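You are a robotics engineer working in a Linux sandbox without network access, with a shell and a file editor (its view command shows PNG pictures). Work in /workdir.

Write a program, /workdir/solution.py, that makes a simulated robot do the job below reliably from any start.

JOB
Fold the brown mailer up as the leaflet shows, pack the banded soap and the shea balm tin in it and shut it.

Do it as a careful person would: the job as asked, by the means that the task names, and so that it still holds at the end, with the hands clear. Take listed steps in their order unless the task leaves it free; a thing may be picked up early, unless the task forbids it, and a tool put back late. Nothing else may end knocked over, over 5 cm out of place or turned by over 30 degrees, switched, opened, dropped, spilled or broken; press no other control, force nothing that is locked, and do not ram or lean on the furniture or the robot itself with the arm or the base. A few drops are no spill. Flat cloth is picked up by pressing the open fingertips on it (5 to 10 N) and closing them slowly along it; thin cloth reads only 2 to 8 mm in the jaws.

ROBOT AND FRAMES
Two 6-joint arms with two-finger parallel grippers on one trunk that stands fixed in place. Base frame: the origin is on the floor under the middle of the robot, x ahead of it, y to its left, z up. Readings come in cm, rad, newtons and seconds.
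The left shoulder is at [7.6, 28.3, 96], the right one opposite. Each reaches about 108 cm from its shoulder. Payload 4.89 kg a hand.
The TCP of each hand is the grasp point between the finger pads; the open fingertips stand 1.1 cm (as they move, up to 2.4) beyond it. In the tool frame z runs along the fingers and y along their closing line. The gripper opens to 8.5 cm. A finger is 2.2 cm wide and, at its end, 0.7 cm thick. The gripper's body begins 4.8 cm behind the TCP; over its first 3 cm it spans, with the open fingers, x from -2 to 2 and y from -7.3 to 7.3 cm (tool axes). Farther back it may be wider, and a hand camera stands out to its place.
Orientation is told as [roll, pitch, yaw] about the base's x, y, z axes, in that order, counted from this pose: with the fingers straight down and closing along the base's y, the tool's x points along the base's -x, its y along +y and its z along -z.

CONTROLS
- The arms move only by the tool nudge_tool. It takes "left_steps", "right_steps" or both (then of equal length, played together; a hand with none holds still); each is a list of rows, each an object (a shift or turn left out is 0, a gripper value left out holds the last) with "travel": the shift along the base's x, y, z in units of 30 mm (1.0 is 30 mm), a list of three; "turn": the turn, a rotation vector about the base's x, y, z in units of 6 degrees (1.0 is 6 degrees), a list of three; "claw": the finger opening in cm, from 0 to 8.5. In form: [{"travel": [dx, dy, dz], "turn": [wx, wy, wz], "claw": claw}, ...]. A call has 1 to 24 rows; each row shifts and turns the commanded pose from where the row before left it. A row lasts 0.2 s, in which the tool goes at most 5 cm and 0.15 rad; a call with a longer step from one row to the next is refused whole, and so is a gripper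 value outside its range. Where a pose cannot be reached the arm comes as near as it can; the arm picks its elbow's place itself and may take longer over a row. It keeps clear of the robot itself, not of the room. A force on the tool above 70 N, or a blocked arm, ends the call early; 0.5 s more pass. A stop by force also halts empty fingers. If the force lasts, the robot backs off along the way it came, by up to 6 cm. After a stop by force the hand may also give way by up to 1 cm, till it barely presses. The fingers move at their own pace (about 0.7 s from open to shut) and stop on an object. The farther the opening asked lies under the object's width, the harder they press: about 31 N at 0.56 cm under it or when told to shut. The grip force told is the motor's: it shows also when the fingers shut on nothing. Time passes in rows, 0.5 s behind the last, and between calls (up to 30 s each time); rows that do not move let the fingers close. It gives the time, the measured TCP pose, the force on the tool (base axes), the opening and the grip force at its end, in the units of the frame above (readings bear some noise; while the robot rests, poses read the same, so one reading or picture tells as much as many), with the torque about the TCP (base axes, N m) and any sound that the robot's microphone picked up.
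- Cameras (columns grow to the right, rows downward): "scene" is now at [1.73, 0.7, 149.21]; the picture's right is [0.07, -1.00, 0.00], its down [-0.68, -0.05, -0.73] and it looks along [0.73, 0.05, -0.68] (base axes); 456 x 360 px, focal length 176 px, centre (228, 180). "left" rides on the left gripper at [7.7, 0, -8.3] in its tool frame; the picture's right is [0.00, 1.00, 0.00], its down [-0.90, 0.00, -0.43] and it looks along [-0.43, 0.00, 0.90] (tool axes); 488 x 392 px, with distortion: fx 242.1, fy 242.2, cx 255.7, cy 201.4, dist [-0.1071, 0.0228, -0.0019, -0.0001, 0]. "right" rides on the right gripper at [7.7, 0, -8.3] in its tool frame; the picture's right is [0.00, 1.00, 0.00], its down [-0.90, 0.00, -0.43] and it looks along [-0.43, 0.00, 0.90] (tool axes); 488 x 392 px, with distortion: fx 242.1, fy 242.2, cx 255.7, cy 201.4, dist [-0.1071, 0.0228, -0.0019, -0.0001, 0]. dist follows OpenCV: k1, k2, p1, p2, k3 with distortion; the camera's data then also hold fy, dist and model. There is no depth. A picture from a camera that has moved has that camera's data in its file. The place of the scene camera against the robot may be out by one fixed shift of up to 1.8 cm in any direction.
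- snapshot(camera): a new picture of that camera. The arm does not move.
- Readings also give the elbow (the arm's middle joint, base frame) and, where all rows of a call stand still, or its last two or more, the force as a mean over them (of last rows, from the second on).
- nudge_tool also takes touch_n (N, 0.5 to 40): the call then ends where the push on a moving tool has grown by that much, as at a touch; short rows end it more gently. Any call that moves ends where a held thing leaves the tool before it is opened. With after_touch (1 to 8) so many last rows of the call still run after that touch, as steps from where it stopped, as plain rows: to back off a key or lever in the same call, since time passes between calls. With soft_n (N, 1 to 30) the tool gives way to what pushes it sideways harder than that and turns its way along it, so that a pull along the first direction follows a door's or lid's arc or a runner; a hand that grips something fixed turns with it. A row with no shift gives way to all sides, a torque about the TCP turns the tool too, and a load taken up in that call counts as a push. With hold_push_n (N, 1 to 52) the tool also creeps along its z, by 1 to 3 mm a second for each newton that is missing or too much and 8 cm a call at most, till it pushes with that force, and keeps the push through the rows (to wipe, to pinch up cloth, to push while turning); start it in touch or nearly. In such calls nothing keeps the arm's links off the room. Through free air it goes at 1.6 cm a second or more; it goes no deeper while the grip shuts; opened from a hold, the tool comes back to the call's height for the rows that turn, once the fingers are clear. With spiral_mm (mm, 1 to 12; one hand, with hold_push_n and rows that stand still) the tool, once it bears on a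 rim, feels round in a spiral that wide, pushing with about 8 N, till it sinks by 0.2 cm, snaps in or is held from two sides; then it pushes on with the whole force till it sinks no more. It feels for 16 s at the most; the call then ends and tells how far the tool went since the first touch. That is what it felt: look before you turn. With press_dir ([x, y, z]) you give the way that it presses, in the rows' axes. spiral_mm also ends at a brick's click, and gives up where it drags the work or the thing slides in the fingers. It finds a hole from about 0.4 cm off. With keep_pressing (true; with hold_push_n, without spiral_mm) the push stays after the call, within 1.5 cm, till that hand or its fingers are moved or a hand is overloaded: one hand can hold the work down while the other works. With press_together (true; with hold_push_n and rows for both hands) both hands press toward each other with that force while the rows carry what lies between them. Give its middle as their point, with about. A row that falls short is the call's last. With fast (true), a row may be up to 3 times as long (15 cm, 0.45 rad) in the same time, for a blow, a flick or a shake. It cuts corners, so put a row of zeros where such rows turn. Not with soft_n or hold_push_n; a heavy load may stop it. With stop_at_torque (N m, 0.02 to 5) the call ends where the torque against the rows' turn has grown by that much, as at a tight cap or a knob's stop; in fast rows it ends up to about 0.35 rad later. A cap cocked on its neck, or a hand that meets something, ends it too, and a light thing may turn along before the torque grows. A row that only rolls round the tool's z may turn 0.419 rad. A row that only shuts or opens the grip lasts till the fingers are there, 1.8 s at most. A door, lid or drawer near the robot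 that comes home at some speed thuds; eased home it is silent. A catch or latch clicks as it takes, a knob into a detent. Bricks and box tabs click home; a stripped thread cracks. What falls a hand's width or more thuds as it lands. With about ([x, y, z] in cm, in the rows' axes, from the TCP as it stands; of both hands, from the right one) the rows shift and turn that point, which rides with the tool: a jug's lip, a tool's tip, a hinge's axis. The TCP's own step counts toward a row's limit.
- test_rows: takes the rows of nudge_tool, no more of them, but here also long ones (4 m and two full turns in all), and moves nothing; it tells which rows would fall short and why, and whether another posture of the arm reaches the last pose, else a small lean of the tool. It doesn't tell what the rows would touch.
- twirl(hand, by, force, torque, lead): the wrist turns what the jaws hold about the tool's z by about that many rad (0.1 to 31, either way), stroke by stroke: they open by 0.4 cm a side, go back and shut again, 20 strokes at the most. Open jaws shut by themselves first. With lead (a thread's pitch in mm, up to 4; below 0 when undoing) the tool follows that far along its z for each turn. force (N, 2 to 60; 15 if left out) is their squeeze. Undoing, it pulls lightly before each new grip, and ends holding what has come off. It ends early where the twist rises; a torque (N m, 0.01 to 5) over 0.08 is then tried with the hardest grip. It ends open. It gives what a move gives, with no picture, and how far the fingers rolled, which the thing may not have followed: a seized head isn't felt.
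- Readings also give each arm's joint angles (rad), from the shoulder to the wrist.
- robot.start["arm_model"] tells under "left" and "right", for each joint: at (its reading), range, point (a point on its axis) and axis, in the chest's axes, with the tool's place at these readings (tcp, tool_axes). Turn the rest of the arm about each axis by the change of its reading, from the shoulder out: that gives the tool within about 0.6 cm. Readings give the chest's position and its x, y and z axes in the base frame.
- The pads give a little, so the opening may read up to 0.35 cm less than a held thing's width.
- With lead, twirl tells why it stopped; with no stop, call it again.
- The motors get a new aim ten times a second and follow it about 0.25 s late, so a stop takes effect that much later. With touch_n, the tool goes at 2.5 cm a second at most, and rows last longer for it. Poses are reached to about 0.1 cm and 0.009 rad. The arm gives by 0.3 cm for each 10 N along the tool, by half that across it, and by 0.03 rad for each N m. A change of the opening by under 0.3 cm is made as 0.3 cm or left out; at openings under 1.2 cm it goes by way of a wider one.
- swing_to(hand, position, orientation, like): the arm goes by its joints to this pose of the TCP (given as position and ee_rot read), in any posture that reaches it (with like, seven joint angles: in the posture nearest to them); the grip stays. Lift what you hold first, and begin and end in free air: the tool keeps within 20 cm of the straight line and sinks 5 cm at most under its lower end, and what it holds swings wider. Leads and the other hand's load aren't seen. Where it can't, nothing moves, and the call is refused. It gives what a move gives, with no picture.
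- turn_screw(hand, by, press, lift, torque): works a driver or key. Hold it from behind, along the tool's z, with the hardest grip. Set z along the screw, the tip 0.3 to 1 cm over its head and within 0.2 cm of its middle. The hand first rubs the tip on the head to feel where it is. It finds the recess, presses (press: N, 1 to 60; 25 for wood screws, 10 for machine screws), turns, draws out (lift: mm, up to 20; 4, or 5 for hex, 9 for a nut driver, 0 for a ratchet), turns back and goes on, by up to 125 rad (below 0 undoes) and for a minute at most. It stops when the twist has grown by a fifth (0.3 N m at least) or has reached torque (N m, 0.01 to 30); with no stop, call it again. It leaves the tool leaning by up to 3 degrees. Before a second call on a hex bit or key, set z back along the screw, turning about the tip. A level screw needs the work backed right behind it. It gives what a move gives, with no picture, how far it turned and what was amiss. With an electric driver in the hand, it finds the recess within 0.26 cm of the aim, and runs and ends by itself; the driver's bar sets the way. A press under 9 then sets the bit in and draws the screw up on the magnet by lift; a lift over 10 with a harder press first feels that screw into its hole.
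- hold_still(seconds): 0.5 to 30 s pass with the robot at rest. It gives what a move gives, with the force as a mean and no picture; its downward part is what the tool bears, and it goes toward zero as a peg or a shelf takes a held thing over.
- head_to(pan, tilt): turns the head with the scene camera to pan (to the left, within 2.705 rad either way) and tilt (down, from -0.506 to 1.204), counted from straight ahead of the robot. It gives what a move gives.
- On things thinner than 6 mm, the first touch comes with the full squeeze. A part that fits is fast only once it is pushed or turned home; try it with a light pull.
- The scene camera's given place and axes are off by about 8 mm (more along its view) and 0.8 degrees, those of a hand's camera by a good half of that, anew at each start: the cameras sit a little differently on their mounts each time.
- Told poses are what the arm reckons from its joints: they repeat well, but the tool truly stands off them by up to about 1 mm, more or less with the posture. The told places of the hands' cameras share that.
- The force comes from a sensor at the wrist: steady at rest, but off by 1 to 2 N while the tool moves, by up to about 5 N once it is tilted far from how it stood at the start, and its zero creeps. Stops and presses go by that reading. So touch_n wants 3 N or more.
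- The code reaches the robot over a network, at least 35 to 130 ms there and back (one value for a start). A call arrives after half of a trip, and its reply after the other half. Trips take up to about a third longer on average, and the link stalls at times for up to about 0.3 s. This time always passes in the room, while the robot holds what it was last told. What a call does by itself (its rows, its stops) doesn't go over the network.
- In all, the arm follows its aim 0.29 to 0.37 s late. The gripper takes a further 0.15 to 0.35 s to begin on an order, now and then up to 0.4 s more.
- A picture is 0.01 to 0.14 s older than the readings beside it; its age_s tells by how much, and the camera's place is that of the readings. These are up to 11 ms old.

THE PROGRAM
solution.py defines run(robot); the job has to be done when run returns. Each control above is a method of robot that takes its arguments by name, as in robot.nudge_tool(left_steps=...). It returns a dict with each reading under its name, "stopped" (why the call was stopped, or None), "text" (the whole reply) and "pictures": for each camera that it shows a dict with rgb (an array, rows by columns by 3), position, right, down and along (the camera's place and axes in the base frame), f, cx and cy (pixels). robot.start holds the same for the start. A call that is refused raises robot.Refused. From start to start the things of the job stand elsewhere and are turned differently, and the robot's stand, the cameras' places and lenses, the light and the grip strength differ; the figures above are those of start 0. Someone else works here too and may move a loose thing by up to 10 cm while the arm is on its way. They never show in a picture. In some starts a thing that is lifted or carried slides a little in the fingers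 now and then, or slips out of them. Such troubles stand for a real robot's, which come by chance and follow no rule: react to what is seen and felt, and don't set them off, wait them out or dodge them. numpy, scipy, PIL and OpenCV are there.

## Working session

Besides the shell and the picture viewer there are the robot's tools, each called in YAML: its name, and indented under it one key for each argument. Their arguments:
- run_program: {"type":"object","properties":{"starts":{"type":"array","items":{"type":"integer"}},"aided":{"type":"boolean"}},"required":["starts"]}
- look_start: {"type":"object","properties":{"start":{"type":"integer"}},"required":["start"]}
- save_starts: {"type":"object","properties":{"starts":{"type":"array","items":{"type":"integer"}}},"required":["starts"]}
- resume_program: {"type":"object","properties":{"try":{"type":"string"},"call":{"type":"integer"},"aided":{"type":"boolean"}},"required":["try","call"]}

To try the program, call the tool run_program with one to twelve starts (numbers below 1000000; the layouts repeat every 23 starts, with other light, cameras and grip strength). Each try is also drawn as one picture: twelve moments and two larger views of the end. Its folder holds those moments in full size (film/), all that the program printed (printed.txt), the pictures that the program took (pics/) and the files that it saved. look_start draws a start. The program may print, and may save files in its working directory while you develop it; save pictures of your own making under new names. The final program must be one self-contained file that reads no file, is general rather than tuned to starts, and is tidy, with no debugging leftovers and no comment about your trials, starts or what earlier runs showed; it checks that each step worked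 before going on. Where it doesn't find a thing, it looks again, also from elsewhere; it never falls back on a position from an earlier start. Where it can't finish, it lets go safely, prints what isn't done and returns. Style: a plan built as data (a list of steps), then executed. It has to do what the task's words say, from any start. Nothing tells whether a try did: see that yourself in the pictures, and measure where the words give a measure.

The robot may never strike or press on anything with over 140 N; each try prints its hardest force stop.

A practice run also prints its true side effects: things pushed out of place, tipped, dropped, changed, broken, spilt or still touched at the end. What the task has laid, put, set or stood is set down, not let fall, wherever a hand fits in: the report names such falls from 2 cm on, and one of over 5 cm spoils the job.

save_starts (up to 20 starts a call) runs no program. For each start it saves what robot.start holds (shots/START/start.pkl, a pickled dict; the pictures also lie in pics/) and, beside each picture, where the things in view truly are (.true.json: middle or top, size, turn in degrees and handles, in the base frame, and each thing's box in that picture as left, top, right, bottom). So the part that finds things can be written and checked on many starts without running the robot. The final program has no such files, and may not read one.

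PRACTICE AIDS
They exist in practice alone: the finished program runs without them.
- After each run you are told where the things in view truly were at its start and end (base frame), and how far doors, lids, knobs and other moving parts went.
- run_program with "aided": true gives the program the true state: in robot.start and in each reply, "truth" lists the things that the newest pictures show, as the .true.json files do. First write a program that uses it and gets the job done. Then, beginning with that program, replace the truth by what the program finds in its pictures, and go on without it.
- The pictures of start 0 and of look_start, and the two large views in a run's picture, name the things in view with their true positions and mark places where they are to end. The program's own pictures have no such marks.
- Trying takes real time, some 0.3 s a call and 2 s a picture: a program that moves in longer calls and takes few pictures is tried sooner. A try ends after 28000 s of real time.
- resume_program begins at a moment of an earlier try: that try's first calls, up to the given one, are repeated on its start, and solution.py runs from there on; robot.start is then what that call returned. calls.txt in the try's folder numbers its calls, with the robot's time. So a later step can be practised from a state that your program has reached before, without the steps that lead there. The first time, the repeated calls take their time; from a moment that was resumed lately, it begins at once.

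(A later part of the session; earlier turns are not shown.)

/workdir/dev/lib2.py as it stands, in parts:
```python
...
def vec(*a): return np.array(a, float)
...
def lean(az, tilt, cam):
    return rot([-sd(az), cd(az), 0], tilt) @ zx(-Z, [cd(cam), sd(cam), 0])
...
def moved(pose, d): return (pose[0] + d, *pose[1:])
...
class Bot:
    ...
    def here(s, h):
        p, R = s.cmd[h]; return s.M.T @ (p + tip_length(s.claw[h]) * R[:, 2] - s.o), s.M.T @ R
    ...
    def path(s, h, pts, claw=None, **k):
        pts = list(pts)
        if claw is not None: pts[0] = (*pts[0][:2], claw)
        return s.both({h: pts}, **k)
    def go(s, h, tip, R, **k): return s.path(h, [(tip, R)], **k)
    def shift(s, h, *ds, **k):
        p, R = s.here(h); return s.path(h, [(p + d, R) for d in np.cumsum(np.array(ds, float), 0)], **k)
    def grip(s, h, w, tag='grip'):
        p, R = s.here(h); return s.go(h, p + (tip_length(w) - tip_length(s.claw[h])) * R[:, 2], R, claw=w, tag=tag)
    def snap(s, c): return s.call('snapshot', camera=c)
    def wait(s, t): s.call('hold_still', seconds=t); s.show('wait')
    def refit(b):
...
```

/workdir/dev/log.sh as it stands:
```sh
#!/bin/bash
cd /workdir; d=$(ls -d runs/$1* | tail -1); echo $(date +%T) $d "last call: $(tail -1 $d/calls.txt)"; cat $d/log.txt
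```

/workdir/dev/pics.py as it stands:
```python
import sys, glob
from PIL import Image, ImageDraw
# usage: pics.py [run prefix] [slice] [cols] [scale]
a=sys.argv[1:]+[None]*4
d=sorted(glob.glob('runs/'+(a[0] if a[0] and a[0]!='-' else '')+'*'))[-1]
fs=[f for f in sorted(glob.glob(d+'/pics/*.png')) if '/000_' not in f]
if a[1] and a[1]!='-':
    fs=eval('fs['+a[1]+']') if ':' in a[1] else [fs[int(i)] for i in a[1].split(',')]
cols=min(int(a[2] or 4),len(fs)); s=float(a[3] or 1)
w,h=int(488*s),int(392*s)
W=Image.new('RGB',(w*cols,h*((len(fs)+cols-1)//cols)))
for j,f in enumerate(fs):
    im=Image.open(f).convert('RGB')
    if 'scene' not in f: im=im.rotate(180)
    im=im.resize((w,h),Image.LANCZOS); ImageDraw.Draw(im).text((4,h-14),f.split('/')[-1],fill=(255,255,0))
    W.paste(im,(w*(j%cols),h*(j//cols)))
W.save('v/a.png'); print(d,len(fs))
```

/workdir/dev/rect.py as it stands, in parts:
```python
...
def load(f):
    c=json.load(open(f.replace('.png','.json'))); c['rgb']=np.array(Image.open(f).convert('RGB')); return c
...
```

```bash
cd /workdir; dev/log.sh; tail -12 runs/026*/calls.txt; cat dev/mock.py; cat dev/kin.py; cat dev/e2.py; cat dev/rect.py; ls runs; ls runs/026*; ls runs/026*/pics runs/026*/film
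```

```text
09:45:48 runs/026_start8 last call: 60 147.0 s snapshot
#2 101s pinch: r(3.04 -5.10 3.39) F(-0.5 -0.8 -0.6) w0.28 F=90 B=81 L=-6 T=-1 rfe=-19 lbe=-34 rbe=-34 lw=8 
#3 102s seat: r(3.03 -5.06 3.37) F(-0.8 -2.8 9.1) w0.28 
#4 106s ear: l(-6.10 -2.22 1.88) F(-2.0 1.4 1.0) H8 MOVED(0.1 0.2 0.1 y-0 t0) 
#5 109s off: l(-16.23 -2.64 4.90) F(-1.0 1.0 1.2) H8 MOVED(0.1 0.2 0.1 y-0 t0) 
#6 114s ear: l(-6.74 2.03 2.05) F(-1.0 0.7 1.9) H9 MOVED(0.0 0.2 0.1 y0 t0) lbe=129 
#7 116s off: l(-16.39 2.89 5.04) F(-0.9 1.5 1.9) H9 MOVED(0.0 0.2 0.1 y0 t0) B=80 lbe=68 
#8 119s tilt: l(-22.57 0.15 2.72) F(1.8 2.1 9.4) w4.53 r(3.50 -5.10 4.08) F(-0.1 -0.5 0.3) w0.28 MOVED(0.2 0.1 1.3 y0 t6) ro=5 rbe=-33 
#10 122s seat: r(3.04 -5.06 3.35) F(-0.3 -2.5 9.3) w0.28 ro=1 
#11 125s up: l(-6.15 0.09 10.69) F(-4.2 1.0 1.6) w4.65 H9 MOVED(0.1 0.3 0.2 y0 t0) B=77 lbe=90 
#12 127s off: l(-21.53 -0.00 4.80) F(-1.0 1.8 2.1) w4.6 H9 MOVED(0.1 0.2 0.2 y0 t0) lbe=71 
#14 130s plough: l(-10.50 0.02 6.61) F(-2.0 1.4 2.0) w4.55 H9 MOVED(0.0 0.2 0.2 y0 t0) lo=90 lt=3 li=2 lfe=90 lbe=90 
#15 132s over: l(-7.60 0.06 6.69) F(-3.8 1.3 3.3) w4.71 H8 MOVED(0.1 0.2 0.2 y-0 t0) lt=31 li=12 
#16 133s t22: l(-6.83 0.10 5.81) F(-2.1 1.3 3.8) w4.81 H7 MOVED(0.1 0.2 0.2 y-0 t0) lt=51 li=27 lbe=92 
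#17 135s t0: l(-6.71 0.06 4.94) F(-3.7 -0.4 4.1) w4.83 H8 MOVED(0.1 0.2 0.1 y-0 t0) B=78 lt=66 li=35 lbe=94 
  (left the tool)
#19 138s down: l(-7.67 0.04 2.83) F(0.4 -0.3 0.6) w2.6 H7 MOVED(0.1 0.2 0.1 y-0 t0) lo=89 lt=64 li=90 lbe=89 
#20 140s down: l(-8.13 -0.02 1.85) F(2.0 -0.6 2.2) w1.61 H6 MOVED(0.0 0.2 0.1 y-0 t0) lt=67 li=104 
#21 141s shut: l(-8.45 -0.00 1.66) F(0.1 -1.5 4.5) w0.92 H6 MOVED(0.0 0.2 0.1 y-0 t0) B=80 lo=90 lt=68 li=112 lbe=90 
#22 143s wait: l(-8.44 -0.01 1.66) F(0.5 -1.4 4.7) w0.92 r(3.01 -5.01 3.34) F(-0.0 0.2 6.3) w0.28 MOVED(0.0 0.2 0.1 y-0 t0) 
#23 144s grip: l(-8.43 -0.02 1.74) F(1.0 -0.3 0.5) w3.04 H6 MOVED(0.0 0.2 0.1 y-0 t0) B=80 lt=61 li=104 
#24 147s off: l(-16.37 -3.03 11.52) F(-0.1 -0.1 0.2) w2.99 H9 lo=49 lt=36 li=63 lfe=86 rbe=-32 
end F=90 B=80 L=-6 lo=49 lt=36 li=63 lfe=86 rfe=-19 lbe=78 rbe=-32 lw=8  real 116 s
49 130.2 s nudge_tool
50 132.0 s nudge_tool
51 133.4 s nudge_tool
52 134.7 s nudge_tool
53 137.5 s nudge_tool
54 138.4 s nudge_tool
55 139.6 s nudge_tool
56 141.0 s nudge_tool
57 142.6 s hold_still
58 144.4 s nudge_tool
59 146.9 s nudge_tool
60 147.0 s snapshot
import sys, os, json, pickle, importlib.util
import numpy as np
sys.path.insert(0, '/workdir/dev')
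import kin
from scipy.spatial.transform import Rotation as Rot
DOWN = np.diag([-1.0, 1, -1])
def tip_length(w): return np.sqrt(5.7 ** 2 - (w / 2 - 0.6) ** 2) - 3.28
def hand_points(w):
    t = tip_length(w); P = []
    for sx in (-1, 1):
        for sy in (-1, 1):
            P += [(sx * 1.1, sy * (w / 2 + 0.7), t), (sx * 0.8, sy * (w / 2 + 1.3), t - 0.6), (sx * 1.35, sy * (w / 2 + 3.1), t - 5.0), (sx * 1.35, sy * 6.3, -7.5),
                  (7.7 + 1.5, sy * 2.2, -8.3 + sx * 1.3 - 1)]
    return np.array(P)
class Refused(Exception): pass
class Mock:
    dry = True; Refused = Refused
    def __init__(s, i):
        s.start = pickle.load(open(f'/workdir/shots/{i}/start.pkl', 'rb')); T = {}
        for c in ('scene', 'left', 'right'):
            for t in json.load(open(f'/workdir/shots/{i}/pics/000_{c}.true.json'))['things']: T[t['name']] = t
        if os.environ.get('CANON', '1') == '1':
            g = T.setdefault('gift tray', dict(name='gift tray', centre=[53, 56.6, 75.4], yaw=-45)); e = np.exp(1j * np.radians(g['yaw'])); c = complex(*g['centre'][:2]) + (38.5 - 9j) * e
            T = {k: v for k, v in T.items() if not k.startswith('brown mailer ')}
            T['brown mailer'].update(centre=[c.real, c.imag, 74.1], yaw=g['yaw'] - 30)
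        s.start['truth'] = list(T.values()); s.o = dict(s.start); s.tag = ''; s.n = 0; s.i = i; s.trace = []
        s.p = {h: np.array(s.o[h + '_position']) for h in ('left', 'right')}; s.R = {h: Rot.from_euler('xyz', s.o[h + '_ee_rot']).as_matrix() @ DOWN for h in s.p}; s.w = {h: 8.5 for h in s.p}
    def reply(s):
        for h in s.p:
            s.o[h + '_position'] = list(s.p[h]); s.o[h + '_ee_rot'] = list(Rot.from_matrix(s.R[h] @ DOWN).as_euler('xyz')); s.o[h + '_gripper_width'] = s.w[h]
        s.o['text'] = ''; s.n += 1; return dict(s.o)
    def nudge_tool(s, left_steps=None, right_steps=None, **k):
        rows = dict(left=left_steps, right=right_steps); bad = {}
        def note(key, v, lim, extra=''):
            if v < lim and (key not in bad or v < bad[key][0]): bad[key] = (v, extra)
        n = len(left_steps or right_steps); assert n <= 24
        for i in range(n):
            C = {}
            for h in s.p:
                if rows[h]:
                    r = rows[h][i]; d = np.array(r.get('travel', [0, 0, 0])) * 3; w = np.radians(np.array(r.get('turn', [0, 0, 0])) * 6.)
                    assert np.linalg.norm(d) <= 5 and np.linalg.norm(w) <= 0.15, (d, w)
                    s.p[h] = s.p[h] + d; s.R[h] = Rot.from_rotvec(w).as_matrix() @ s.R[h]; s.w[h] = r.get('claw', s.w[h])
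                c = C[h] = kin.chain(h, s.p[h], s.R[h])
                if rows[h] and any(rows[h]):
                    note(h + ' slack', c['slack'], 0.4); note(h + ' q6', 3.05 - abs(c['q6']), 0.06); note(h + ' sing', c['sing'], 18)
                    z = (s.p[h] + hand_points(s.w[h]) @ s.R[h].T)[:, 2] - 74
                    z = z.reshape(4, 5).min(0); note(h + ' low', min(z[2:]) - min(z[0], 0), 0.6, int(np.argmin(z[2:])))
                    for nm in ('w1', 'w2', 'w3', 'body'):
                        a, b, r = c['caps'][nm]; note(h + ' wrist low', min(a[2], b[2]) - r - 74, 3.5 if nm != 'body' else 0.3, nm)
            g = kin.gap(C['left'], C['right']); note('gap', g[0], 2.2, g[1:])
        s.trace.append((s.tag, {h: (s.p[h].copy(), s.R[h].copy(), s.w[h]) for h in s.p}))
        if bad: print(f'start {s.i} #{s.n + 1} {s.tag}:', '; '.join(f'{k} {v[0]:.1f} {v[1]}' for k, v in bad.items()))
        s.o['clock'] += 0.2 * n + 0.7
        return s.reply()
    def snapshot(s, camera): return s.reply()
    def hold_still(s, seconds): return s.reply()
    def head_to(s, pan, tilt): return s.reply()
if __name__ == '__main__':
    os.chdir('/tmp')
    for i in sys.argv[1:]:
        spec = importlib.util.spec_from_file_location('sol', '/workdir/solution.py'); m = importlib.util.module_from_spec(spec); spec.loader.exec_module(m)
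        r = Mock(int(i)); m.run(r); print('dry', i, 'done', r.n, 'calls %.0f s' % r.o['clock'])
import numpy as np
from scipy.spatial.transform import Rotation as Rot
def unit(v):
    v = np.asarray(v, float); return v / np.linalg.norm(v)
def zx(z, x):
    z = unit(z); x = np.asarray(x, float); x = unit(x - z * (x @ z))
    return np.column_stack([x, np.cross(z, x), z])
def rz(d): return Rot.from_euler('z', d, degrees=True).as_matrix()
def sd(a): return np.sin(np.radians(a))
def cd(a): return np.cos(np.radians(a))
UP = np.array([0, 0, 1.0])
def chain(h, tcp, R):
    s = 1 if h == 'left' else -1
    B = np.array([6.0, 42.0 * s, 96.0]); z = R[:, 2]
    W = tcp - 24.2 * z; d = (W - B)[:2]; r = np.linalg.norm(d)
    phi = np.arctan2(d[1], d[0]) + s * np.arcsin(min(1, 13.4 / r))
    e = np.array([np.cos(phi), np.sin(phi), 0]); n = np.array([-e[1], e[0], 0]); m = -s * n
    a5 = unit(np.cross(z, n)); P4 = W - 10 * a5
    x, y = (P4 - B) @ e, P4[2] - 96; D = np.hypot(x, y)
    a = np.arctan2(y, x) + np.arccos(np.clip((42.5**2 + D * D - 39.2**2) / (2 * 42.5 * D), -1, 1))
    E = B + 42.5 * (np.cos(a) * e + np.sin(a) * UP); F = P4 - 12.7 * m
    q6 = s * np.arctan2(np.cross(a5, -R[:, 0]) @ -z, a5 @ -R[:, 0])
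    fa = np.arctan2(F[2] - E[2], (F - E) @ e)
    q4 = np.pi / 2 + np.arctan2(a5[2], a5 @ e) - fa
    caps = dict(upper=(B + 13.8 * m, E + 13.8 * m, 5), elbow=(E + 2.7 * m, E + 14.7 * m, 5.5), fore=(E + 0.7 * m, F, 3.8), w1=(F - 2 * m, F + 12 * m, 4),
                w2=(P4 - a5, W + a5, 4), w3=(W - 2 * z, W + 8 * z, 4), body=(W + 10 * z, W + 15 * z, 4.2),
                link=(tcp - 7 * z - 5.3 * R[:, 1], tcp - 7 * z + 5.3 * R[:, 1], 2), fing=(tcp - 5 * z, tcp + 1 * z, 1.5), cam=(tcp - 10 * z + 7.7 * R[:, 0], tcp - 10 * z + 4 * R[:, 0], 2.5))
    return dict(slack=81.7 - D, q6=q6, q4=q4, sing=np.degrees(np.arcsin(np.linalg.norm(np.cross(z, n)).clip(0, 1))), caps=caps, phi=phi)
def segd(a, b, c, d):
    u, v, w = b - a, d - c, a - c
    A, Bq, C, D, E = u @ u, u @ v, v @ v, u @ w, v @ w
    den = A * C - Bq * Bq
    s = np.clip((Bq * E - C * D) / den, 0, 1) if den > 1e-9 else 0
    t = np.clip((Bq * s + E) / C, 0, 1); s = np.clip((Bq * t - D) / A, 0, 1)
    return np.linalg.norm(w + s * u - t * v)
def gap(cl, cr):
    return min((segd(a[0], a[1], b[0], b[1]) - a[2] - b[2], i, j) for i, a in cl['caps'].items() for j, b in cr['caps'].items())
def lean(az, tilt, cam):
    """wrist leans towards azimuth az by tilt; camera side towards azimuth cam"""
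    return Rot.from_rotvec(np.radians(tilt) * np.array([-sd(az), cd(az), 0])).as_matrix() @ zx([0, 0, -1], [cd(cam), sd(cam), 0])
if __name__ == '__main__':
    R0 = np.diag([-1., 1, -1])
    for h, p in (('left', [52.31, 33.86, 100.01]), ('right', [53.25, -17.46, 105.06])):
        c = chain(h, np.array(p), R0); print(c['q6'], c['q4'], c['slack'], c['caps']['fore'])
def cis(a): return np.exp(1j * np.radians(a))
COM, GYR = 6.0j, 13.3
CORNERS = [(13.1 + 4.75j, 225), (-13.1 + 4.75j, 315), (13.1 - 4.75j, 135), (-13.1 - 4.75j, 45)]
def pushes():
    out = []
    for q, mid in CORNERS:
        for a in (-45, -22, 0, 22, 45):
            f = cis(mid + a); w = ((q - COM).conjugate() * f).imag / GYR ** 2 + 1e-9
            centre = COM + 1j * f / w
            for s in (0.7, 1.4, 2.2, 3, 4, 5, 6.5, 8, 10, 12, 14):
                t = np.sign(w) * s / abs(q - centre)
                out.append((q, mid, centre, t, s, centre * (1 - np.exp(1j * t))))
    return out
def table_pose(b):
    g = b.T['gift tray']; e = cis(g['yaw'])
    return (complex(*b.o[:2]) - complex(*g['centre'][:2])) / e + 18j, np.angle(complex(*b.M[:2, 0]) / e)
def place(b):
    P = pushes(); T = np.array([p[3] for p in P]); D = np.array([p[5] for p in P]); S = np.array([p[4] for p in P])
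    cost = lambda z, y: np.sqrt(((z.imag - 9) / 0.5) ** 2 + ((np.degrees(y) + 30) / 2.5) ** 2 + (np.maximum(0, abs(z.real - 39) - 2) / 1) ** 2)
    for i in range(7):
        b.refit(); z, y = table_pose(b); log('pose', np.round(z, 1), np.degrees(y).round(1))
        if cost(z, y) < 1 or (b.dry and i): break
        z1, y1 = z + D * np.exp(1j * y), y + T
        z2, y2 = z1[:, None] + D * np.exp(1j * y1[:, None]), y1[:, None] + T
        c = np.minimum(cost(z1, y1), (cost(z2, y2) + 0.02 * S).min(1) + 0.5) + 0.02 * S + 0.02 * cost(z1, y1) + 10 * ((z1.imag < 5) | (z1.real < 32.5))
        k = np.argmin(c); q, mid, centre, t, s, _ = P[k]; log('push', q, s, 'expect', np.round(z1[k], 1), np.degrees(y1[k]).round(1))
        p = q - complex(1.1 * np.sign(cd(mid)), 0.7 * np.sign(sd(mid))); p0 = p - 0.8 * cis(mid); R = lean(0, 0, 180)
        v = lambda p, h: vec(p.real, p.imag, h)
        pts = [(v(p0, 8), R), (v(p0, 1), R), (v(p0, 0.0), R), (v(p0, 0.0), R)]
        pts += [(v(centre + (p - centre) * np.exp(1j * a), 0.0), rz(np.degrees(a)) @ R) for a in np.linspace(0, t, int(s / 1.0) + 2)]
        e, Re = pts[-1]; back = v(-0.4 * cis(mid) * np.exp(1j * t), 0)
        b.path('left', pts + [(e, Re), (e + back, Re), (e + back + 8 * Z, Re)], claw=0, tag='push')
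def main(b):
    place(b)
import numpy as np, cv2, json
from PIL import Image
def load(f):
    c=json.load(open(f.replace('.png','.json'))); c['rgb']=np.array(Image.open(f).convert('RGB')); return c
def project(c,P):
    d=np.asarray(P,float)-np.array(c['position'])
    z=d@np.array(c['along']); x=d@np.array(c['right'])/z; y=d@np.array(c['down'])/z
    if 'dist' in c:
        k1,k2,p1,p2,k3=c['dist']; r2=x*x+y*y; s=1+k1*r2+k2*r2**2+k3*r2**3
        x,y=x*s+2*p1*x*y+p2*(r2+2*x*x), y*s+p1*(r2+2*y*y)+2*p2*x*y
    return np.stack([c['f']*x+c['cx'],c.get('fy',c['f'])*y+c['cy']],-1), z
def rect(c,o,yaw,ur,vr,s,z=74.2,grid=5):
    u,v=np.meshgrid(np.arange(ur[0],ur[1],1/s),np.arange(vr[1],vr[0],-1/s))
    a=np.radians(yaw)
    P=np.stack([o[0]+u*np.cos(a)-v*np.sin(a),o[1]+u*np.sin(a)+v*np.cos(a),0*u+z],-1)
    q,_=project(c,P); q=q.astype(np.float32)
    im=cv2.remap(c['rgb'],q[...,0],q[...,1],cv2.INTER_CUBIC)
    if grid:
      for g in range(-200,200,grid):
        for h in range(-200,200,grid):
            cv2.drawMarker(im,(int((g-ur[0])*s),int((vr[1]-h)*s)),(0,0,255),cv2.MARKER_CROSS,9 if g or h else 25)
    return im
003_start0
004_start21
005_start21
006_start21
007_start21
008_start21
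009_start8
010_start8
011_start8
012_start8
013_start8
014_start8
015_start8
016_start8
017_start8
018_start8
019_start8
020_start8
021_start8
022_start8
023_start8
024_start8
025_start8
026_start8
calls.txt
film
film.png
log.txt
pics
printed.txt
solution.py
runs/026_start8/film:
00_22s.png
01_35s.png
02_43s.png
03_54s.png
04_72s.png
05_80s.png
06_94s.png
07_99s.png
08_114s.png
09_127s.png
10_135s.png
11_147s.png

runs/026_start8/pics:
069_left.json
069_left.png
083_left.json
083_left.png
```

View /workdir/start0/pics/000_scene.png

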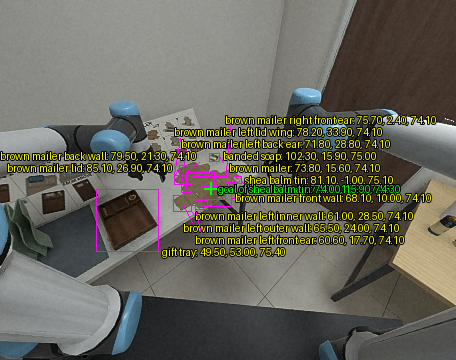

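```bash
cd /workdir; cat > dev/e5.py <<'E'
def main(b):
    b.snap('left'); b.refit(); s = -1; h = 'left'; H = 'right'; b.claw[H] = 0; b.claw[h] = 0.3
    b.shift(H, -0.4 * Z, tag='seat'); b.holder = H
    for i in range(4): b.shift(h, -0.3 * Z, tag='press')
    b.wait(0.5)
    b.shift(h, 1.0 * Z, tag='back')
    b.grip(h, 3); b.shift(h, 7 * Z, tag='off'); b.snap(h)
E
cat dev/lib2.py dev/e3.py dev/e5.py > solution.py
```

```text
(no output)
```

resume_program:
  try: "026_start8"
  call: 56
  aided: true

```text
start 8: the program ran to its end; ended at 150 s after 11 calls; force stops 0; side effects: soap mailer front is still touched; picture: runs/027_start8/film.png
truly, at the start (base frame, cm): brown mailer middle [74.2, 25.9, 74.1], turned -27.0 degrees; banded soap middle [93.9, -1.0, 75.0], turned -136.0 degrees; brown mailer inside top [74.4, 26.2, 74.3], turned -27.0 degrees; shea balm tin middle [102.0, 15.3, 74.9], turned -10.0 degrees; brown mailer left back ear middle [68.2, 37.8, 74.1], turned to 0.0 degrees (shut 90.0, open 0.0); brown mailer left inner wall middle [58.0, 34.0, 74.1], turned to -0.0 degrees (shut 90.0, open 0.0); gift tray middle [53.0, 56.6, 75.4], turned -45.0 degrees; brown mailer left lid wing middle [72.6, 44.6, 74.1], turned to 0.0 degrees (shut 90.0, open 0.0); brown mailer left wall top middle [60.8, 32.6, 74.1], turned to -0.0 degrees (shut 90.0, open 0.0); brown mailer left outer wall middle [63.7, 31.2, 74.1], turned to -0.0 degrees (shut 90.0, open 0.0); brown mailer back wall middle [77.8, 33.1, 74.1], turned to -0.0 degrees (shut 90.0, open 0.0); brown mailer left front ear middle [61.1, 23.6, 74.1], turned to -0.0 degrees (shut 90.0, open 0.0); brown mailer lid middle [81.4, 40.1, 74.1], turned to -0.0 degrees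 (shut 90.0, open 0.0); brown mailer tuck flap middle [84.8, 46.8, 74.1], turned to -0.0 degrees (shut 90.0, open 0.0); brown mailer front wall middle [70.6, 18.7, 74.1], turned to 0.0 degrees (shut 90.0, open 0.0); brown mailer right lid wing middle [90.2, 35.7, 74.1], turned to 0.0 degrees (shut 90.0, open 0.0)
truly, at the end (base frame, cm): brown mailer middle [73.9, 23.2, 74.2], turned -74.0 degrees; brown mailer inside top [74.3, 23.3, 74.3], turned -74.0 degrees; shea balm tin middle [102.0, 15.3, 74.9], turned -10.0 degrees; brown mailer left inner wall middle [71.1, 32.9, 80.6], turned to 65.4 degrees (shut 90.0, open 0.0); brown mailer front wall middle [68.9, 21.7, 77.0], turned to 89.6 degrees (shut 90.0, open 0.0); brown mailer right front ear middle [71.3, 11.3, 76.9], turned to -18.8 degrees (shut 90.0, open 0.0); brown mailer left wall top middle [70.3, 35.3, 78.9], turned to 37.4 degrees (shut 90.0, open 0.0); brown mailer left lid wing middle [78.0, 34.6, 84.8], turned to 7.6 degrees (shut 90.0, open 0.0); brown mailer left front ear middle [68.7, 30.7, 76.9], turned to 85.8 degrees (shut 90.0, open 0.0); brown mailer left back ear middle [74.6, 32.7, 77.2], turned to 78.7 degrees (shut 90.0, open 0.0); brown mailer left outer wall middle [70.9, 33.5, 76.4], turned to 49.9 degrees (shut 90.0, open 0.0); brown mailer right outer wall middle [77.2, 11.9, 74.2], turned to 0.8 degrees (shut 90.0, open 0.0); brown mailer lid middle [81.0, 25.3, 84.7], turned to -6.1 degrees (shut 90.0, open 0.0); brown mailer back wall middle [79.3, 24.8, 77.0], turned to 80.9 degrees (shut 90.0, open 0.0); brown mailer right wall top middle [78.1, 8.8, 74.2], turned to 0.8 degrees (shut 90.0, open 0.0); brown mailer right back ear middle [83.3, 15.1, 76.7], turned to -32.0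 degrees (shut 90.0, open 0.0)
truly, parts that move: brown mailer left back ear turns from 90 (shut) to 0 (open) degrees: 0 at the start, -34.1 to 129.2 on the way, 78.7 at the end; brown mailer left inner wall turns from 90 (shut) to 0 (open) degrees: -0 at the start, -0 to 112.7 on the way, 65.4 at the end; brown mailer left lid wing turns from 90 (shut) to 0 (open) degrees: 0 at the start, 0 to 7.6 on the way, 7.6 at the end; brown mailer left wall top turns from 90 (shut) to 0 (open) degrees: -0 at the start, -0 to 69.2 on the way, 37.4 at the end; brown mailer left outer wall turns from 90 (shut) to 0 (open) degrees: -0 at the start, -0 to 90.5 on the way, 49.9 at the end; brown mailer back wall turns from 90 (shut) to 0 (open) degrees: -0 at the start, -0 to 82.9 on the way, 80.9 at the end; brown mailer left front ear turns from 90 (shut) to 0 (open) degrees: -0 at the start, -18.9 to 150.7 on the way, 85.8 at the end; brown mailer lid turns from 90 (shut) to 0 (open) degrees: -0 at the start, -6.1 to -0 on the way, -6.1 at the end
```

```bash
cd /workdir; dev/log.sh
```

```text
09:49:07 runs/027_start8 last call: 67 150.2 s snapshot
#2 142s seat: r(2.93 -5.19 3.34) F(-1.1 -2.0 14.1) w0.28 F=90 B=80 L=-6 lo=90 lt=68 li=112 lfe=90 rfe=-19 rbe=-32 
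#3 143s press: l(-8.50 -0.20 1.65) F(0.7 -2.4 10.5) w0.92 H14 
#4 144s press: l(-8.50 -0.19 1.65) F(-0.5 -4.3 17.3) w0.92 H13 
#5 144s press: l(-8.50 -0.19 1.65) F(-1.0 -5.8 24.0) w0.92 H13 B=81 
#6 145s press: l(-8.50 -0.18 1.64) F(-1.6 -8.3 30.7) w0.92 H13 
#7 146s wait: l(-8.50 -0.17 1.62) F(-1.6 -7.9 30.0) w0.92 r(2.92 -5.19 3.34) F(-1.8 0.4 12.8) w0.28 lt=69 li=111 
#8 147s back: l(-8.50 -0.17 1.62) F(-0.1 -2.9 8.7) w0.92 H14 
#9 149s grip: l(-8.46 -0.13 1.69) F(1.0 -0.5 -0.2) w3.04 H14 lo=89 lt=62 li=104 
#10 150s off: l(-8.52 -0.25 8.31) F(-0.5 -0.0 0.3) w2.99 H13 lo=50 lt=37 li=65 lfe=86 
end F=90 B=81 L=-6 lo=50 lt=37 li=65 lfe=86 rfe=-19 rbe=-32 lw=8  real 25 s
```

```bash
cd /workdir; cat > dev/e5.py <<'E'
def main(b):
    b.snap('left'); b.refit(); s = -1; h = 'left'; H = 'right'; b.claw[H] = 0; b.claw[h] = 0.3
    b.shift(H, -0.2 * Z, tag='seat'); b.holder = H
    b.grip(h, 1.6)
    R = lambda t: lean(270, t, 270)
    b.path(h, [(vec(8.2 * s, 0, 2.6), R(0)), (vec(8.2 * s, 2.5, 2.8), R(40))], tag='lean')
    for z in (2.4, 2.1, 1.8, 1.5): b.go(h, vec(8.2 * s, 2.5, z), R(40), tag='press')
    b.go(h, vec(8.45 * s, 2.5, 1.5), R(40), claw=0.3, tag='shut')
    b.wait(1)
    b.shift(h, 0.3 * Z, tag='back')
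    b.grip(h, 3); b.shift(h, 7 * Z, tag='off'); b.snap(h)
E
cat dev/lib2.py dev/e3.py dev/e5.py > solution.py
```

```text
(no output)
```

resume_program:
  try: "026_start8"
  call: 56
  aided: true

```text
start 8: the program ran to its end; ended at 155 s after 14 calls; force stops 0; side effects: soap mailer front is still touched; picture: runs/028_start8/film.png
truly, at the start (base frame, cm): brown mailer middle [74.2, 25.9, 74.1], turned -27.0 degrees; banded soap middle [93.9, -1.0, 75.0], turned -136.0 degrees; brown mailer inside top [74.4, 26.2, 74.3], turned -27.0 degrees; shea balm tin middle [102.0, 15.3, 74.9], turned -10.0 degrees; brown mailer left back ear middle [68.2, 37.8, 74.1], turned to 0.0 degrees (shut 90.0, open 0.0); brown mailer left inner wall middle [58.0, 34.0, 74.1], turned to -0.0 degrees (shut 90.0, open 0.0); gift tray middle [53.0, 56.6, 75.4], turned -45.0 degrees; brown mailer left lid wing middle [72.6, 44.6, 74.1], turned to 0.0 degrees (shut 90.0, open 0.0); brown mailer left wall top middle [60.8, 32.6, 74.1], turned to -0.0 degrees (shut 90.0, open 0.0); brown mailer left outer wall middle [63.7, 31.2, 74.1], turned to -0.0 degrees (shut 90.0, open 0.0); brown mailer back wall middle [77.8, 33.1, 74.1], turned to -0.0 degrees (shut 90.0, open 0.0); brown mailer left front ear middle [61.1, 23.6, 74.1], turned to -0.0 degrees (shut 90.0, open 0.0); brown mailer lid middle [81.4, 40.1, 74.1], turned to -0.0 degrees (shut 90.0, open 0.0); brown mailer tuck flap middle [84.8, 46.8, 74.1], turned to -0.0 degrees (shut 90.0, open 0.0); brown mailer front wall middle [70.6, 18.7, 74.1], turned to 0.0 degrees (shut 90.0, open 0.0); brown mailer right lid wing middle [90.2, 35.7, 74.1], turned to 0.0 degrees (shut 90.0, open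 0.0)
truly, at the end (base frame, cm): brown mailer middle [73.9, 23.2, 74.1], turned -74.0 degrees; brown mailer inside top [74.3, 23.3, 74.3], turned -74.0 degrees; shea balm tin middle [102.0, 15.3, 74.9], turned -10.0 degrees; brown mailer left inner wall middle [71.0, 32.8, 80.5], turned to 68.3 degrees (shut 90.0, open 0.0); brown mailer front wall middle [68.9, 21.7, 77.0], turned to 89.5 degrees (shut 90.0, open 0.0); brown mailer left lid wing middle [78.1, 34.6, 84.8], turned to 7.6 degrees (shut 90.0, open 0.0); brown mailer right front ear middle [71.2, 11.3, 76.9], turned to -18.8 degrees (shut 90.0, open 0.0); brown mailer left wall top middle [70.3, 35.3, 79.0], turned to 36.2 degrees (shut 90.0, open 0.0); brown mailer left back ear middle [74.7, 32.8, 77.2], turned to 78.3 degrees (shut 90.0, open 0.0); brown mailer left outer wall middle [70.9, 33.5, 76.4], turned to 50.1 degrees (shut 90.0, open 0.0); brown mailer left front ear middle [68.6, 30.7, 76.9], turned to 85.7 degrees (shut 90.0, open 0.0); brown mailer right outer wall middle [77.2, 11.9, 74.2], turned to 0.7 degrees (shut 90.0, open 0.0); brown mailer lid middle [81.1, 25.3, 84.7], turned to -6.3 degrees (shut 90.0, open 0.0); brown mailer back wall middle [79.3, 24.8, 77.0], turned to 80.3 degrees (shut 90.0, open 0.0); brown mailer right back ear middle [83.4, 15.2, 76.7], turned to -32.0 degrees (shut 90.0, open 0.0); brown mailer tuck flap middle [83.1, 25.9, 91.9], turned to -1.2 degrees (shut 90.0, open 0.0)
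truly, parts that move: brown mailer left back ear turns from 90 (shut) to 0 (open) degrees: 0 at the start, 0 to 90 on the way, 78.3 at the end; brown mailer left inner wall turns from 90 (shut) to 0 (open) degrees: -0 at the start, -0 to 116.2 on the way, 68.3 at the end; brown mailer left lid wing turns from 90 (shut) to 0 (open) degrees: 0 at the start, 0 to 7.6 on the way, 7.6 at the end; brown mailer left wall top turns from 90 (shut) to 0 (open) degrees: -0 at the start, -0 to 67.8 on the way, 36.2 at the end; brown mailer left outer wall turns from 90 (shut) to 0 (open) degrees: -0 at the start, -0 to 90.3 on the way, 50.1 at the end; brown mailer back wall turns from 90 (shut) to 0 (open) degrees: -0 at the start, -0 to 80.6 on the way, 80.3 at the end; brown mailer left front ear turns from 90 (shut) to 0 (open) degrees: -0 at the start, -0 to 89.7 on the way, 85.7 at the end; brown mailer lid turns from 90 (shut) to 0 (open) degrees: -0 at the start, -6.3 to -0 on the way, -6.3 at the end
```

```bash
cd /workdir; dev/log.sh
```

```text
09:50:56 runs/028_start8 last call: 70 155.4 s snapshot
#2 142s seat: r(2.93 -5.19 3.34) F(-1.1 -0.9 10.5) w0.28 F=90 B=80 L=-6 lo=90 lt=68 li=112 lfe=90 rfe=-19 lbe=90 rbe=-32 lw=8 
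#3 144s grip: l(-8.47 -0.22 1.67) F(0.9 -0.3 0.4) w1.63 H10 lt=62 
#4 145s lean: l(-8.13 2.44 2.74) F(0.3 -0.3 0.5) w1.63 H11 lt=60 li=110 
#5 146s press: l(-8.19 2.44 2.27) F(1.0 1.6 0.9) w1.63 H10 lt=62 
#6 147s press: l(-8.18 2.51 2.01) F(0.0 0.7 1.5) w1.63 H10 
#7 148s press: l(-8.17 2.49 1.71) F(0.2 1.5 0.5) w1.63 H10 
#8 149s press: l(-8.15 2.45 1.53) F(-0.4 1.0 4.5) w1.63 H10 
#9 151s shut: l(-8.47 2.45 1.52) F(0.4 1.8 4.4) w0.92 H10 lt=64 li=116 
#10 152s wait: l(-8.47 2.44 1.52) F(0.6 1.8 4.6) w0.92 r(2.92 -5.18 3.34) F(-1.3 -0.4 10.1) w0.28 
#11 153s back: l(-8.48 2.42 1.53) F(0.1 1.3 -2.5) w0.92 H11 
#12 154s grip: l(-8.47 2.48 1.71) F(0.4 2.1 0.5) w3.04 H11 lt=60 li=108 
#13 155s off: l(-8.47 2.39 8.70) F(-0.8 1.5 0.0) w3.04 H9 T=-1 lo=50 lt=36 li=68 lfe=86 lbe=78 
end F=90 B=80 L=-6 T=-1 lo=50 lt=36 li=68 lfe=86 rfe=-19 lbe=78 rbe=-32 lw=8  real 36 s
```

```bash
cd /workdir; tail -14 runs/028*/calls.txt | head -9; cat > dev/e5.py <<'E'
def main(b):
    b.snap('left'); b.refit(); s = -1; h = 'left'; H = 'right'; b.claw[H] = 0; b.claw[h] = 1.6
    b.shift(H, -0.2 * Z, tag='seat'); b.holder = H
    for i in range(5): b.shift(h, -0.25 * Z, tag='press')
    b.snap('left'); b.snap('right')
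    b.go(h, *moved(b.here(h), [0.25 * s, 0, 0]), claw=0.3, tag='shut')
    b.wait(1)
    b.grip(h, 3); b.shift(h, 7 * Z, tag='off'); b.snap(h)
E
cat dev/lib2.py dev/e3.py dev/e5.py > solution.py
```

```text
57 141.1 s snapshot
58 141.9 s nudge_tool
59 143.6 s nudge_tool
60 145.4 s nudge_tool
61 146.3 s nudge_tool
62 147.1 s nudge_tool
63 147.9 s nudge_tool
64 148.8 s nudge_tool
65 150.6 s nudge_tool
```

resume_program:
  try: "028_start8"
  call: 64
  aided: true

```text
start 8: the program ran to its end; ended at 160 s after 14 calls; force stops 0; side effects: soap mailer front is still touched; soap mailer left inner is still touched; picture: runs/029_start8/film.png
truly, at the start (base frame, cm): brown mailer middle [74.2, 25.9, 74.1], turned -27.0 degrees; banded soap middle [93.9, -1.0, 75.0], turned -136.0 degrees; brown mailer inside top [74.4, 26.2, 74.3], turned -27.0 degrees; shea balm tin middle [102.0, 15.3, 74.9], turned -10.0 degrees; brown mailer left back ear middle [68.2, 37.8, 74.1], turned to 0.0 degrees (shut 90.0, open 0.0); brown mailer left inner wall middle [58.0, 34.0, 74.1], turned to -0.0 degrees (shut 90.0, open 0.0); gift tray middle [53.0, 56.6, 75.4], turned -45.0 degrees; brown mailer left lid wing middle [72.6, 44.6, 74.1], turned to 0.0 degrees (shut 90.0, open 0.0); brown mailer left wall top middle [60.8, 32.6, 74.1], turned to -0.0 degrees (shut 90.0, open 0.0); brown mailer left outer wall middle [63.7, 31.2, 74.1], turned to -0.0 degrees (shut 90.0, open 0.0); brown mailer back wall middle [77.8, 33.1, 74.1], turned to -0.0 degrees (shut 90.0, open 0.0); brown mailer left front ear middle [61.1, 23.6, 74.1], turned to -0.0 degrees (shut 90.0, open 0.0); brown mailer lid middle [81.4, 40.1, 74.1], turned to -0.0 degrees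 (shut 90.0, open 0.0); brown mailer tuck flap middle [84.8, 46.8, 74.1], turned to -0.0 degrees (shut 90.0, open 0.0); brown mailer front wall middle [70.6, 18.7, 74.1], turned to 0.0 degrees (shut 90.0, open 0.0); brown mailer right lid wing middle [90.2, 35.7, 74.1], turned to 0.0 degrees (shut 90.0, open 0.0)
truly, at the end (base frame, cm): brown mailer middle [73.9, 23.2, 74.1], turned -74.0 degrees; brown mailer inside top [74.3, 23.3, 74.3], turned -74.0 degrees; shea balm tin middle [102.0, 15.3, 74.9], turned -10.0 degrees; brown mailer left inner wall middle [71.7, 30.9, 80.3], turned to 68.2 degrees (shut 90.0, open 0.0); brown mailer left wall top middle [70.8, 33.7, 79.8], turned to 42.0 degrees (shut 90.0, open 0.0); brown mailer front wall middle [69.0, 21.7, 77.0], turned to 89.6 degrees (shut 90.0, open 0.0); brown mailer left back ear middle [74.7, 32.5, 77.2], turned to 83.8 degrees (shut 90.0, open 0.0); brown mailer left outer wall middle [71.1, 32.7, 76.8], turned to 67.1 degrees (shut 90.0, open 0.0); brown mailer right front ear middle [71.3, 11.3, 76.9], turned to -18.8 degrees (shut 90.0, open 0.0); brown mailer left lid wing middle [78.0, 34.6, 84.8], turned to 7.6 degrees (shut 90.0, open 0.0); brown mailer left front ear middle [68.7, 30.6, 76.9], turned to 87.5 degrees (shut 90.0, open 0.0); brown mailer right outer wall middle [77.2, 11.9, 74.2], turned to 0.8 degrees (shut 90.0, open 0.0); brown mailer lid middle [81.0, 25.3, 84.7], turned to -6.3 degrees (shut 90.0, open 0.0); brown mailer back wall middle [79.3, 24.8, 77.0], turned to 80.7 degrees (shut 90.0, open 0.0); brown mailer right back ear middle [83.3, 15.1, 76.7], turned to -32.0 degrees (shut 90.0, open 0.0); brown mailer right lid wing middle [83.8, 15.9, 84.7], turned to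 0.3 degrees (shut 90.0, open 0.0)
truly, parts that move: brown mailer left back ear turns from 90 (shut) to 0 (open) degrees: 0 at the start, 0 to 90 on the way, 83.8 at the end; brown mailer left inner wall turns from 90 (shut) to 0 (open) degrees: -0 at the start, -0 to 112.4 on the way, 68.2 at the end; brown mailer left lid wing turns from 90 (shut) to 0 (open) degrees: 0 at the start, 0 to 7.6 on the way, 7.6 at the end; brown mailer left wall top turns from 90 (shut) to 0 (open) degrees: -0 at the start, -0 to 73.5 on the way, 42 at the end; brown mailer left outer wall turns from 90 (shut) to 0 (open) degrees: -0 at the start, -0 to 90 on the way, 67.1 at the end; brown mailer back wall turns from 90 (shut) to 0 (open) degrees: -0 at the start, -0 to 81.1 on the way, 80.7 at the end; brown mailer left front ear turns from 90 (shut) to 0 (open) degrees: -0 at the start, -0 to 89.5 on the way, 87.5 at the end; brown mailer lid turns from 90 (shut) to 0 (open) degrees: -0 at the start, -6.3 to -0 on the way, -6.3 at the end
```

```bash
cd /workdir; dev/log.sh; python3 dev/pics.py - -3: 3
```

```text
09:52:23 runs/029_start8 last call: 78 160.3 s snapshot
#2 150s seat: r(2.93 -5.20 3.34) F(-1.3 -1.1 14.1) w0.28 F=90 B=80 L=-6 lo=90 lt=63 li=109 lfe=90 rfe=-19 lbe=89 rbe=-32 lw=8 
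#3 151s press: l(-8.16 2.37 1.47) F(-0.9 1.8 8.6) w1.68 H14 lt=64 li=108 
#4 151s press: l(-8.16 2.34 1.43) F(-1.5 -1.1 13.5) w1.68 H14 lt=66 li=106 
#5 152s press: l(-8.17 2.34 1.40) F(0.8 -0.8 17.4) w1.68 H13 lt=67 li=105 
#6 153s press: l(-8.17 2.35 1.35) F(-1.7 -0.7 21.5) w1.73 H14 lt=70 li=103 
#7 154s press: l(-8.17 2.34 1.26) F(-1.7 -1.2 27.2) w2.55 H13 lt=73 li=100 
#10 156s shut: l(-8.32 2.33 1.26) F(4.1 -0.5 26.3) w1.31 H14 lt=70 li=106 
#11 157s wait: l(-8.43 2.34 1.27) F(2.5 0.3 27.2) w1.15 r(2.93 -5.21 3.33) F(-1.2 -0.3 13.1) w0.28 li=108 
#12 159s grip: l(-8.50 2.26 1.42) F(-0.6 1.4 2.8) w2.99 H14 lt=68 li=102 
#13 160s off: l(-8.52 2.31 7.21) F(-0.6 1.3 0.0) w2.97 H14 T=-1 lo=67 lt=42 li=68 lfe=88 lbe=84 
end F=90 B=81 L=-6 lo=67 lt=42 li=68 lfe=88 rfe=-19 lbe=84 rbe=-32 lw=8  real 21 s
runs/029_start8 3
```

View /workdir/v/a.png

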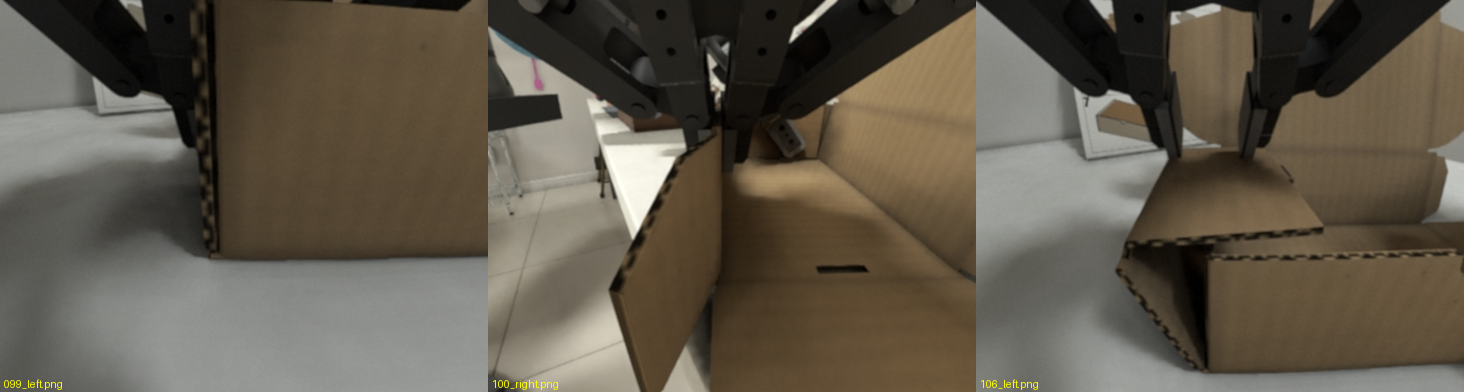

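```bash
cd /workdir; dev/log.sh 025; python3 - <<'E'
import json
d=json.load(open('/workdir/shots/8/pics/000_scene.true.json'))
print(d.keys())
for t in d['things']:
    if 'left' in t['name'] or 'wall' not in t['name']: print(t)
E
```

```text
09:53:03 runs/025_start8 last call: 36 116.2 s hold_still
#2 29s tilt: r(6.20 -9.35 0.76) F(-1.9 0.5 4.8) MOVED(0.1 -0.2 2.2 y1 t11) F=-2 
#4 32s close: l(-9.07 16.29 4.44) F(-0.6 1.1 1.5) w0.28 MOVED(-0.0 -0.2 1.8 y1 t8) F=-5 B=-3 L=-2 ro=2 lw=34 
#5 34s down: r(6.10 -9.26 2.42) F(-2.7 0.9 -0.2) l(-9.08 16.27 1.28) F(-1.2 1.0 1.7) w0.28 MOVED(0.1 -0.2 0.2 y1 t0) F=-1 B=-0 L=1 lw=40 
#7 37s hold: r(2.42 -3.26 1.23) F(-1.6 -1.6 25.0) MOVED(0.1 -0.2 0.1 y1 t0) ro=1 
#8 42s a135: l(-9.57 -2.36 8.27) F(5.1 -11.8 21.0) w0.28 H24 B=131 L=5 lw=-6 
#9 45s a75: l(-9.40 6.95 10.99) F(3.3 5.9 17.3) w0.28 H24 B=77 L=-1 lw=26 
#10 47s grip: l(-9.53 6.96 11.04) F(-1.0 1.3 1.6) w4.0 H25 B=73 L=1 lw=8 
#11 49s out: l(-14.32 5.86 15.35) F(-1.4 1.0 1.7) w4.0 H25 B=62 lw=8 
#12 54s b140: l(-3.98 2.36 3.53) F(-0.8 4.6 2.2) H25 B=135 lbe=-1 rbe=-1 
#13 55s b150: l(-3.99 1.87 3.16) F(-0.8 7.3 6.2) H25 F=1 B=142 lbe=-13 rbe=-13 
#14 56s b160: l(-3.97 1.56 2.72) F(-0.7 7.0 15.6) H24 B=147 L=-4 lbe=-27 rbe=-27 
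#15 57s b170: l(-3.96 1.28 2.25) F(-1.0 4.8 19.8) H24 MOVED(-0.1 -0.2 0.1 y-0 t0) B=153 L=-13 T=-1 lbe=-49 rbe=-49 
#16 58s b178: l(-3.98 1.04 1.76) F(-1.1 0.2 25.1) H24 MOVED(-0.1 -0.2 0.1 y-0 t0) B=160 L=-22 lbe=-72 rbe=-72 
#17 62s off: l(-16.01 9.15 8.66) F(-0.3 0.1 0.6) H25 B=85 L=-6 lbe=-34 rbe=-34 
#18 72s wait: l(-15.96 9.14 8.65) F(-0.2 0.6 0.8) r(2.28 -3.23 1.21) F(-5.5 -0.7 25.2) 
#19 74s unhold: r(8.49 -13.24 2.83) F(-3.1 1.2 0.0) 
#21 81s hold: l(-4.12 2.34 0.53) F(-1.1 -4.1 21.4) 
#22 83s under: r(6.05 -9.47 -2.48) F(-1.8 0.1 0.6) H22 
#23 86s f90: r(5.98 -6.29 4.42) F(-2.0 -3.5 -2.7) H20 MOVED(0.2 0.5 0.1 y2 t0) F=80 B=83 
#24 88s f150: r(5.94 -1.68 2.93) F(-3.5 -4.5 6.4) H20 MOVED(0.2 0.5 0.1 y2 t0) F=138 rfe=-6 
#25 89s f160: r(5.92 -1.42 2.63) F(-3.2 -6.3 10.0) H19 MOVED(0.2 0.5 0.1 y2 t0) F=143 rfe=-17 
#26 90s f170: r(5.92 -1.22 2.41) F(-1.8 -11.0 15.7) H19 MOVED(0.2 0.5 0.1 y2 t0) F=146 rfe=-26 
#27 91s f180: r(5.91 -1.12 2.27) F(-1.4 -13.4 23.3) H18 MOVED(0.2 0.5 0.1 y4 t0) F=150 rfe=-37 
#28 94s off: r(8.01 -10.79 10.70) F(-2.5 1.0 -0.3) H20 MOVED(0.2 0.5 0.1 y4 t0) F=82 rfe=-19 
#29 96s unhold: l(-14.10 -3.68 10.54) F(-0.7 1.1 0.9) MOVED(0.1 0.4 0.1 y4 t0) 
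#30 116s wait: l(-14.08 -3.67 10.57) F(-0.2 0.6 1.1) r(7.97 -10.78 10.66) F(-2.1 0.5 -0.2) MOVED(0.1 0.4 0.1 y4 t0) 
end MOVED(0.1 0.4 0.1 y4 t0) F=82 B=83 L=-6 T=-1 rfe=-19 lbe=-34 rbe=-34 lw=8  real 133 s
dict_keys(['time_s', 'things'])
{'name': 'brown mailer', 'centre': [74.2, 25.9, 74.1], 'size': [17.6, 10.3, 0.3], 'yaw': -27.0, 'tilt': 0, 'foot_top_z': [74.0, 74.3], 'box': [209, 209, 246, 237]}
{'name': 'banded soap', 'centre': [93.9, -1.0, 75.0], 'size': [6.6, 5.0, 2.0], 'yaw': -136.0, 'tilt': 0, 'foot_top_z': [74.0, 76.0], 'box': [278, 201, 292, 212]}
{'name': 'brown mailer inside', 'top': [74.4, 26.2, 74.3], 'size': [13.2, 7.6], 'yaw': -27.0}
{'name': 'shea balm tin', 'centre': [102.0, 15.3, 74.9], 'size': [4.6, 4.6, 1.8], 'yaw': -10.0, 'tilt': 0, 'foot_top_z': [74.0, 75.8], 'box': [254, 189, 262, 196]}
{'name': 'brown mailer left back ear', 'centre': [68.2, 37.8, 74.1], 'handles': [[66.5, 38.2, 74.1]], 'moves': 'turns', 'axis': [0.45, 0.89, 0.0], 'pivot': [70.3, 36.9, 74.1], 'now': 0.0, 'shut_open': [90.0, 0.0], 'box': [196, 220, 208, 230]}
{'name': 'brown mailer left inner wall', 'centre': [58.0, 34.0, 74.1], 'handles': [[56.2, 35.0, 74.1]], 'moves': 'turns', 'axis': [0.45, 0.89, 0.0], 'pivot': [60.5, 32.8, 74.1], 'now': -0.0, 'shut_open': [90.0, 0.0], 'box': [189, 234, 212, 252]}
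{'name': 'gift tray', 'centre': [53.0, 56.6, 75.4], 'size': [19.4, 28.8, 2.8], 'yaw': -45.0, 'tilt': 0, 'foot_top_z': [74.0, 76.8], 'box': [124, 211, 181, 274]}
{'name': 'brown mailer left lid wing', 'centre': [72.6, 44.6, 74.1], 'handles': [[71.3, 46.4, 74.1]], 'moves': 'turns', 'axis': [0.45, 0.89, 0.0], 'pivot': [74.4, 43.4, 74.1], 'now': 0.0, 'shut_open': [90.0, 0.0], 'box': [186, 211, 201, 221]}
{'name': 'brown mailer left wall top', 'centre': [60.8, 32.6, 74.1], 'moves': 'turns', 'axis': [0.45, 0.89, 0.0], 'pivot': [61.1, 32.5, 74.1], 'now': -0.0, 'shut_open': [90.0, 0.0]}
{'name': 'brown mailer left outer wall', 'centre': [63.7, 31.2, 74.1], 'moves': 'turns', 'axis': [0.45, 0.89, 0.0], 'pivot': [66.3, 29.8, 74.1], 'now': -0.0, 'shut_open': [90.0, 0.0], 'box': [199, 226, 223, 245]}
{'name': 'brown mailer left front ear', 'centre': [61.1, 23.6, 74.1], 'handles': [[59.7, 24.7, 74.1]], 'moves': 'turns', 'axis': [0.45, 0.89, 0.0], 'pivot': [63.0, 22.4, 74.1], 'now': -0.0, 'shut_open': [90.0, 0.0], 'box': [217, 237, 232, 248]}
{'name': 'brown mailer lid', 'centre': [81.4, 40.1, 74.1], 'moves': 'turns', 'axis': [0.89, -0.45, 0.0], 'pivot': [79.1, 35.7, 74.1], 'now': -0.0, 'shut_open': [90.0, 0.0], 'box': [190, 197, 222, 219]}
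{'name': 'brown mailer tuck flap', 'centre': [84.8, 46.8, 74.1], 'handles': [[85.6, 48.4, 74.1]], 'moves': 'turns', 'axis': [0.89, -0.45, 0.0], 'pivot': [83.6, 44.5, 74.1], 'now': -0.0, 'shut_open': [90.0, 0.0], 'box': [187, 195, 210, 210]}
{'name': 'brown mailer right lid wing', 'centre': [90.2, 35.7, 74.1], 'handles': [[92.4, 35.7, 74.1]], 'moves': 'turns', 'axis': [-0.45, -0.89, 0.0], 'pivot': [88.2, 36.5, 74.1], 'now': 0.0, 'shut_open': [90.0, 0.0], 'box': [213, 195, 225, 205]}
```

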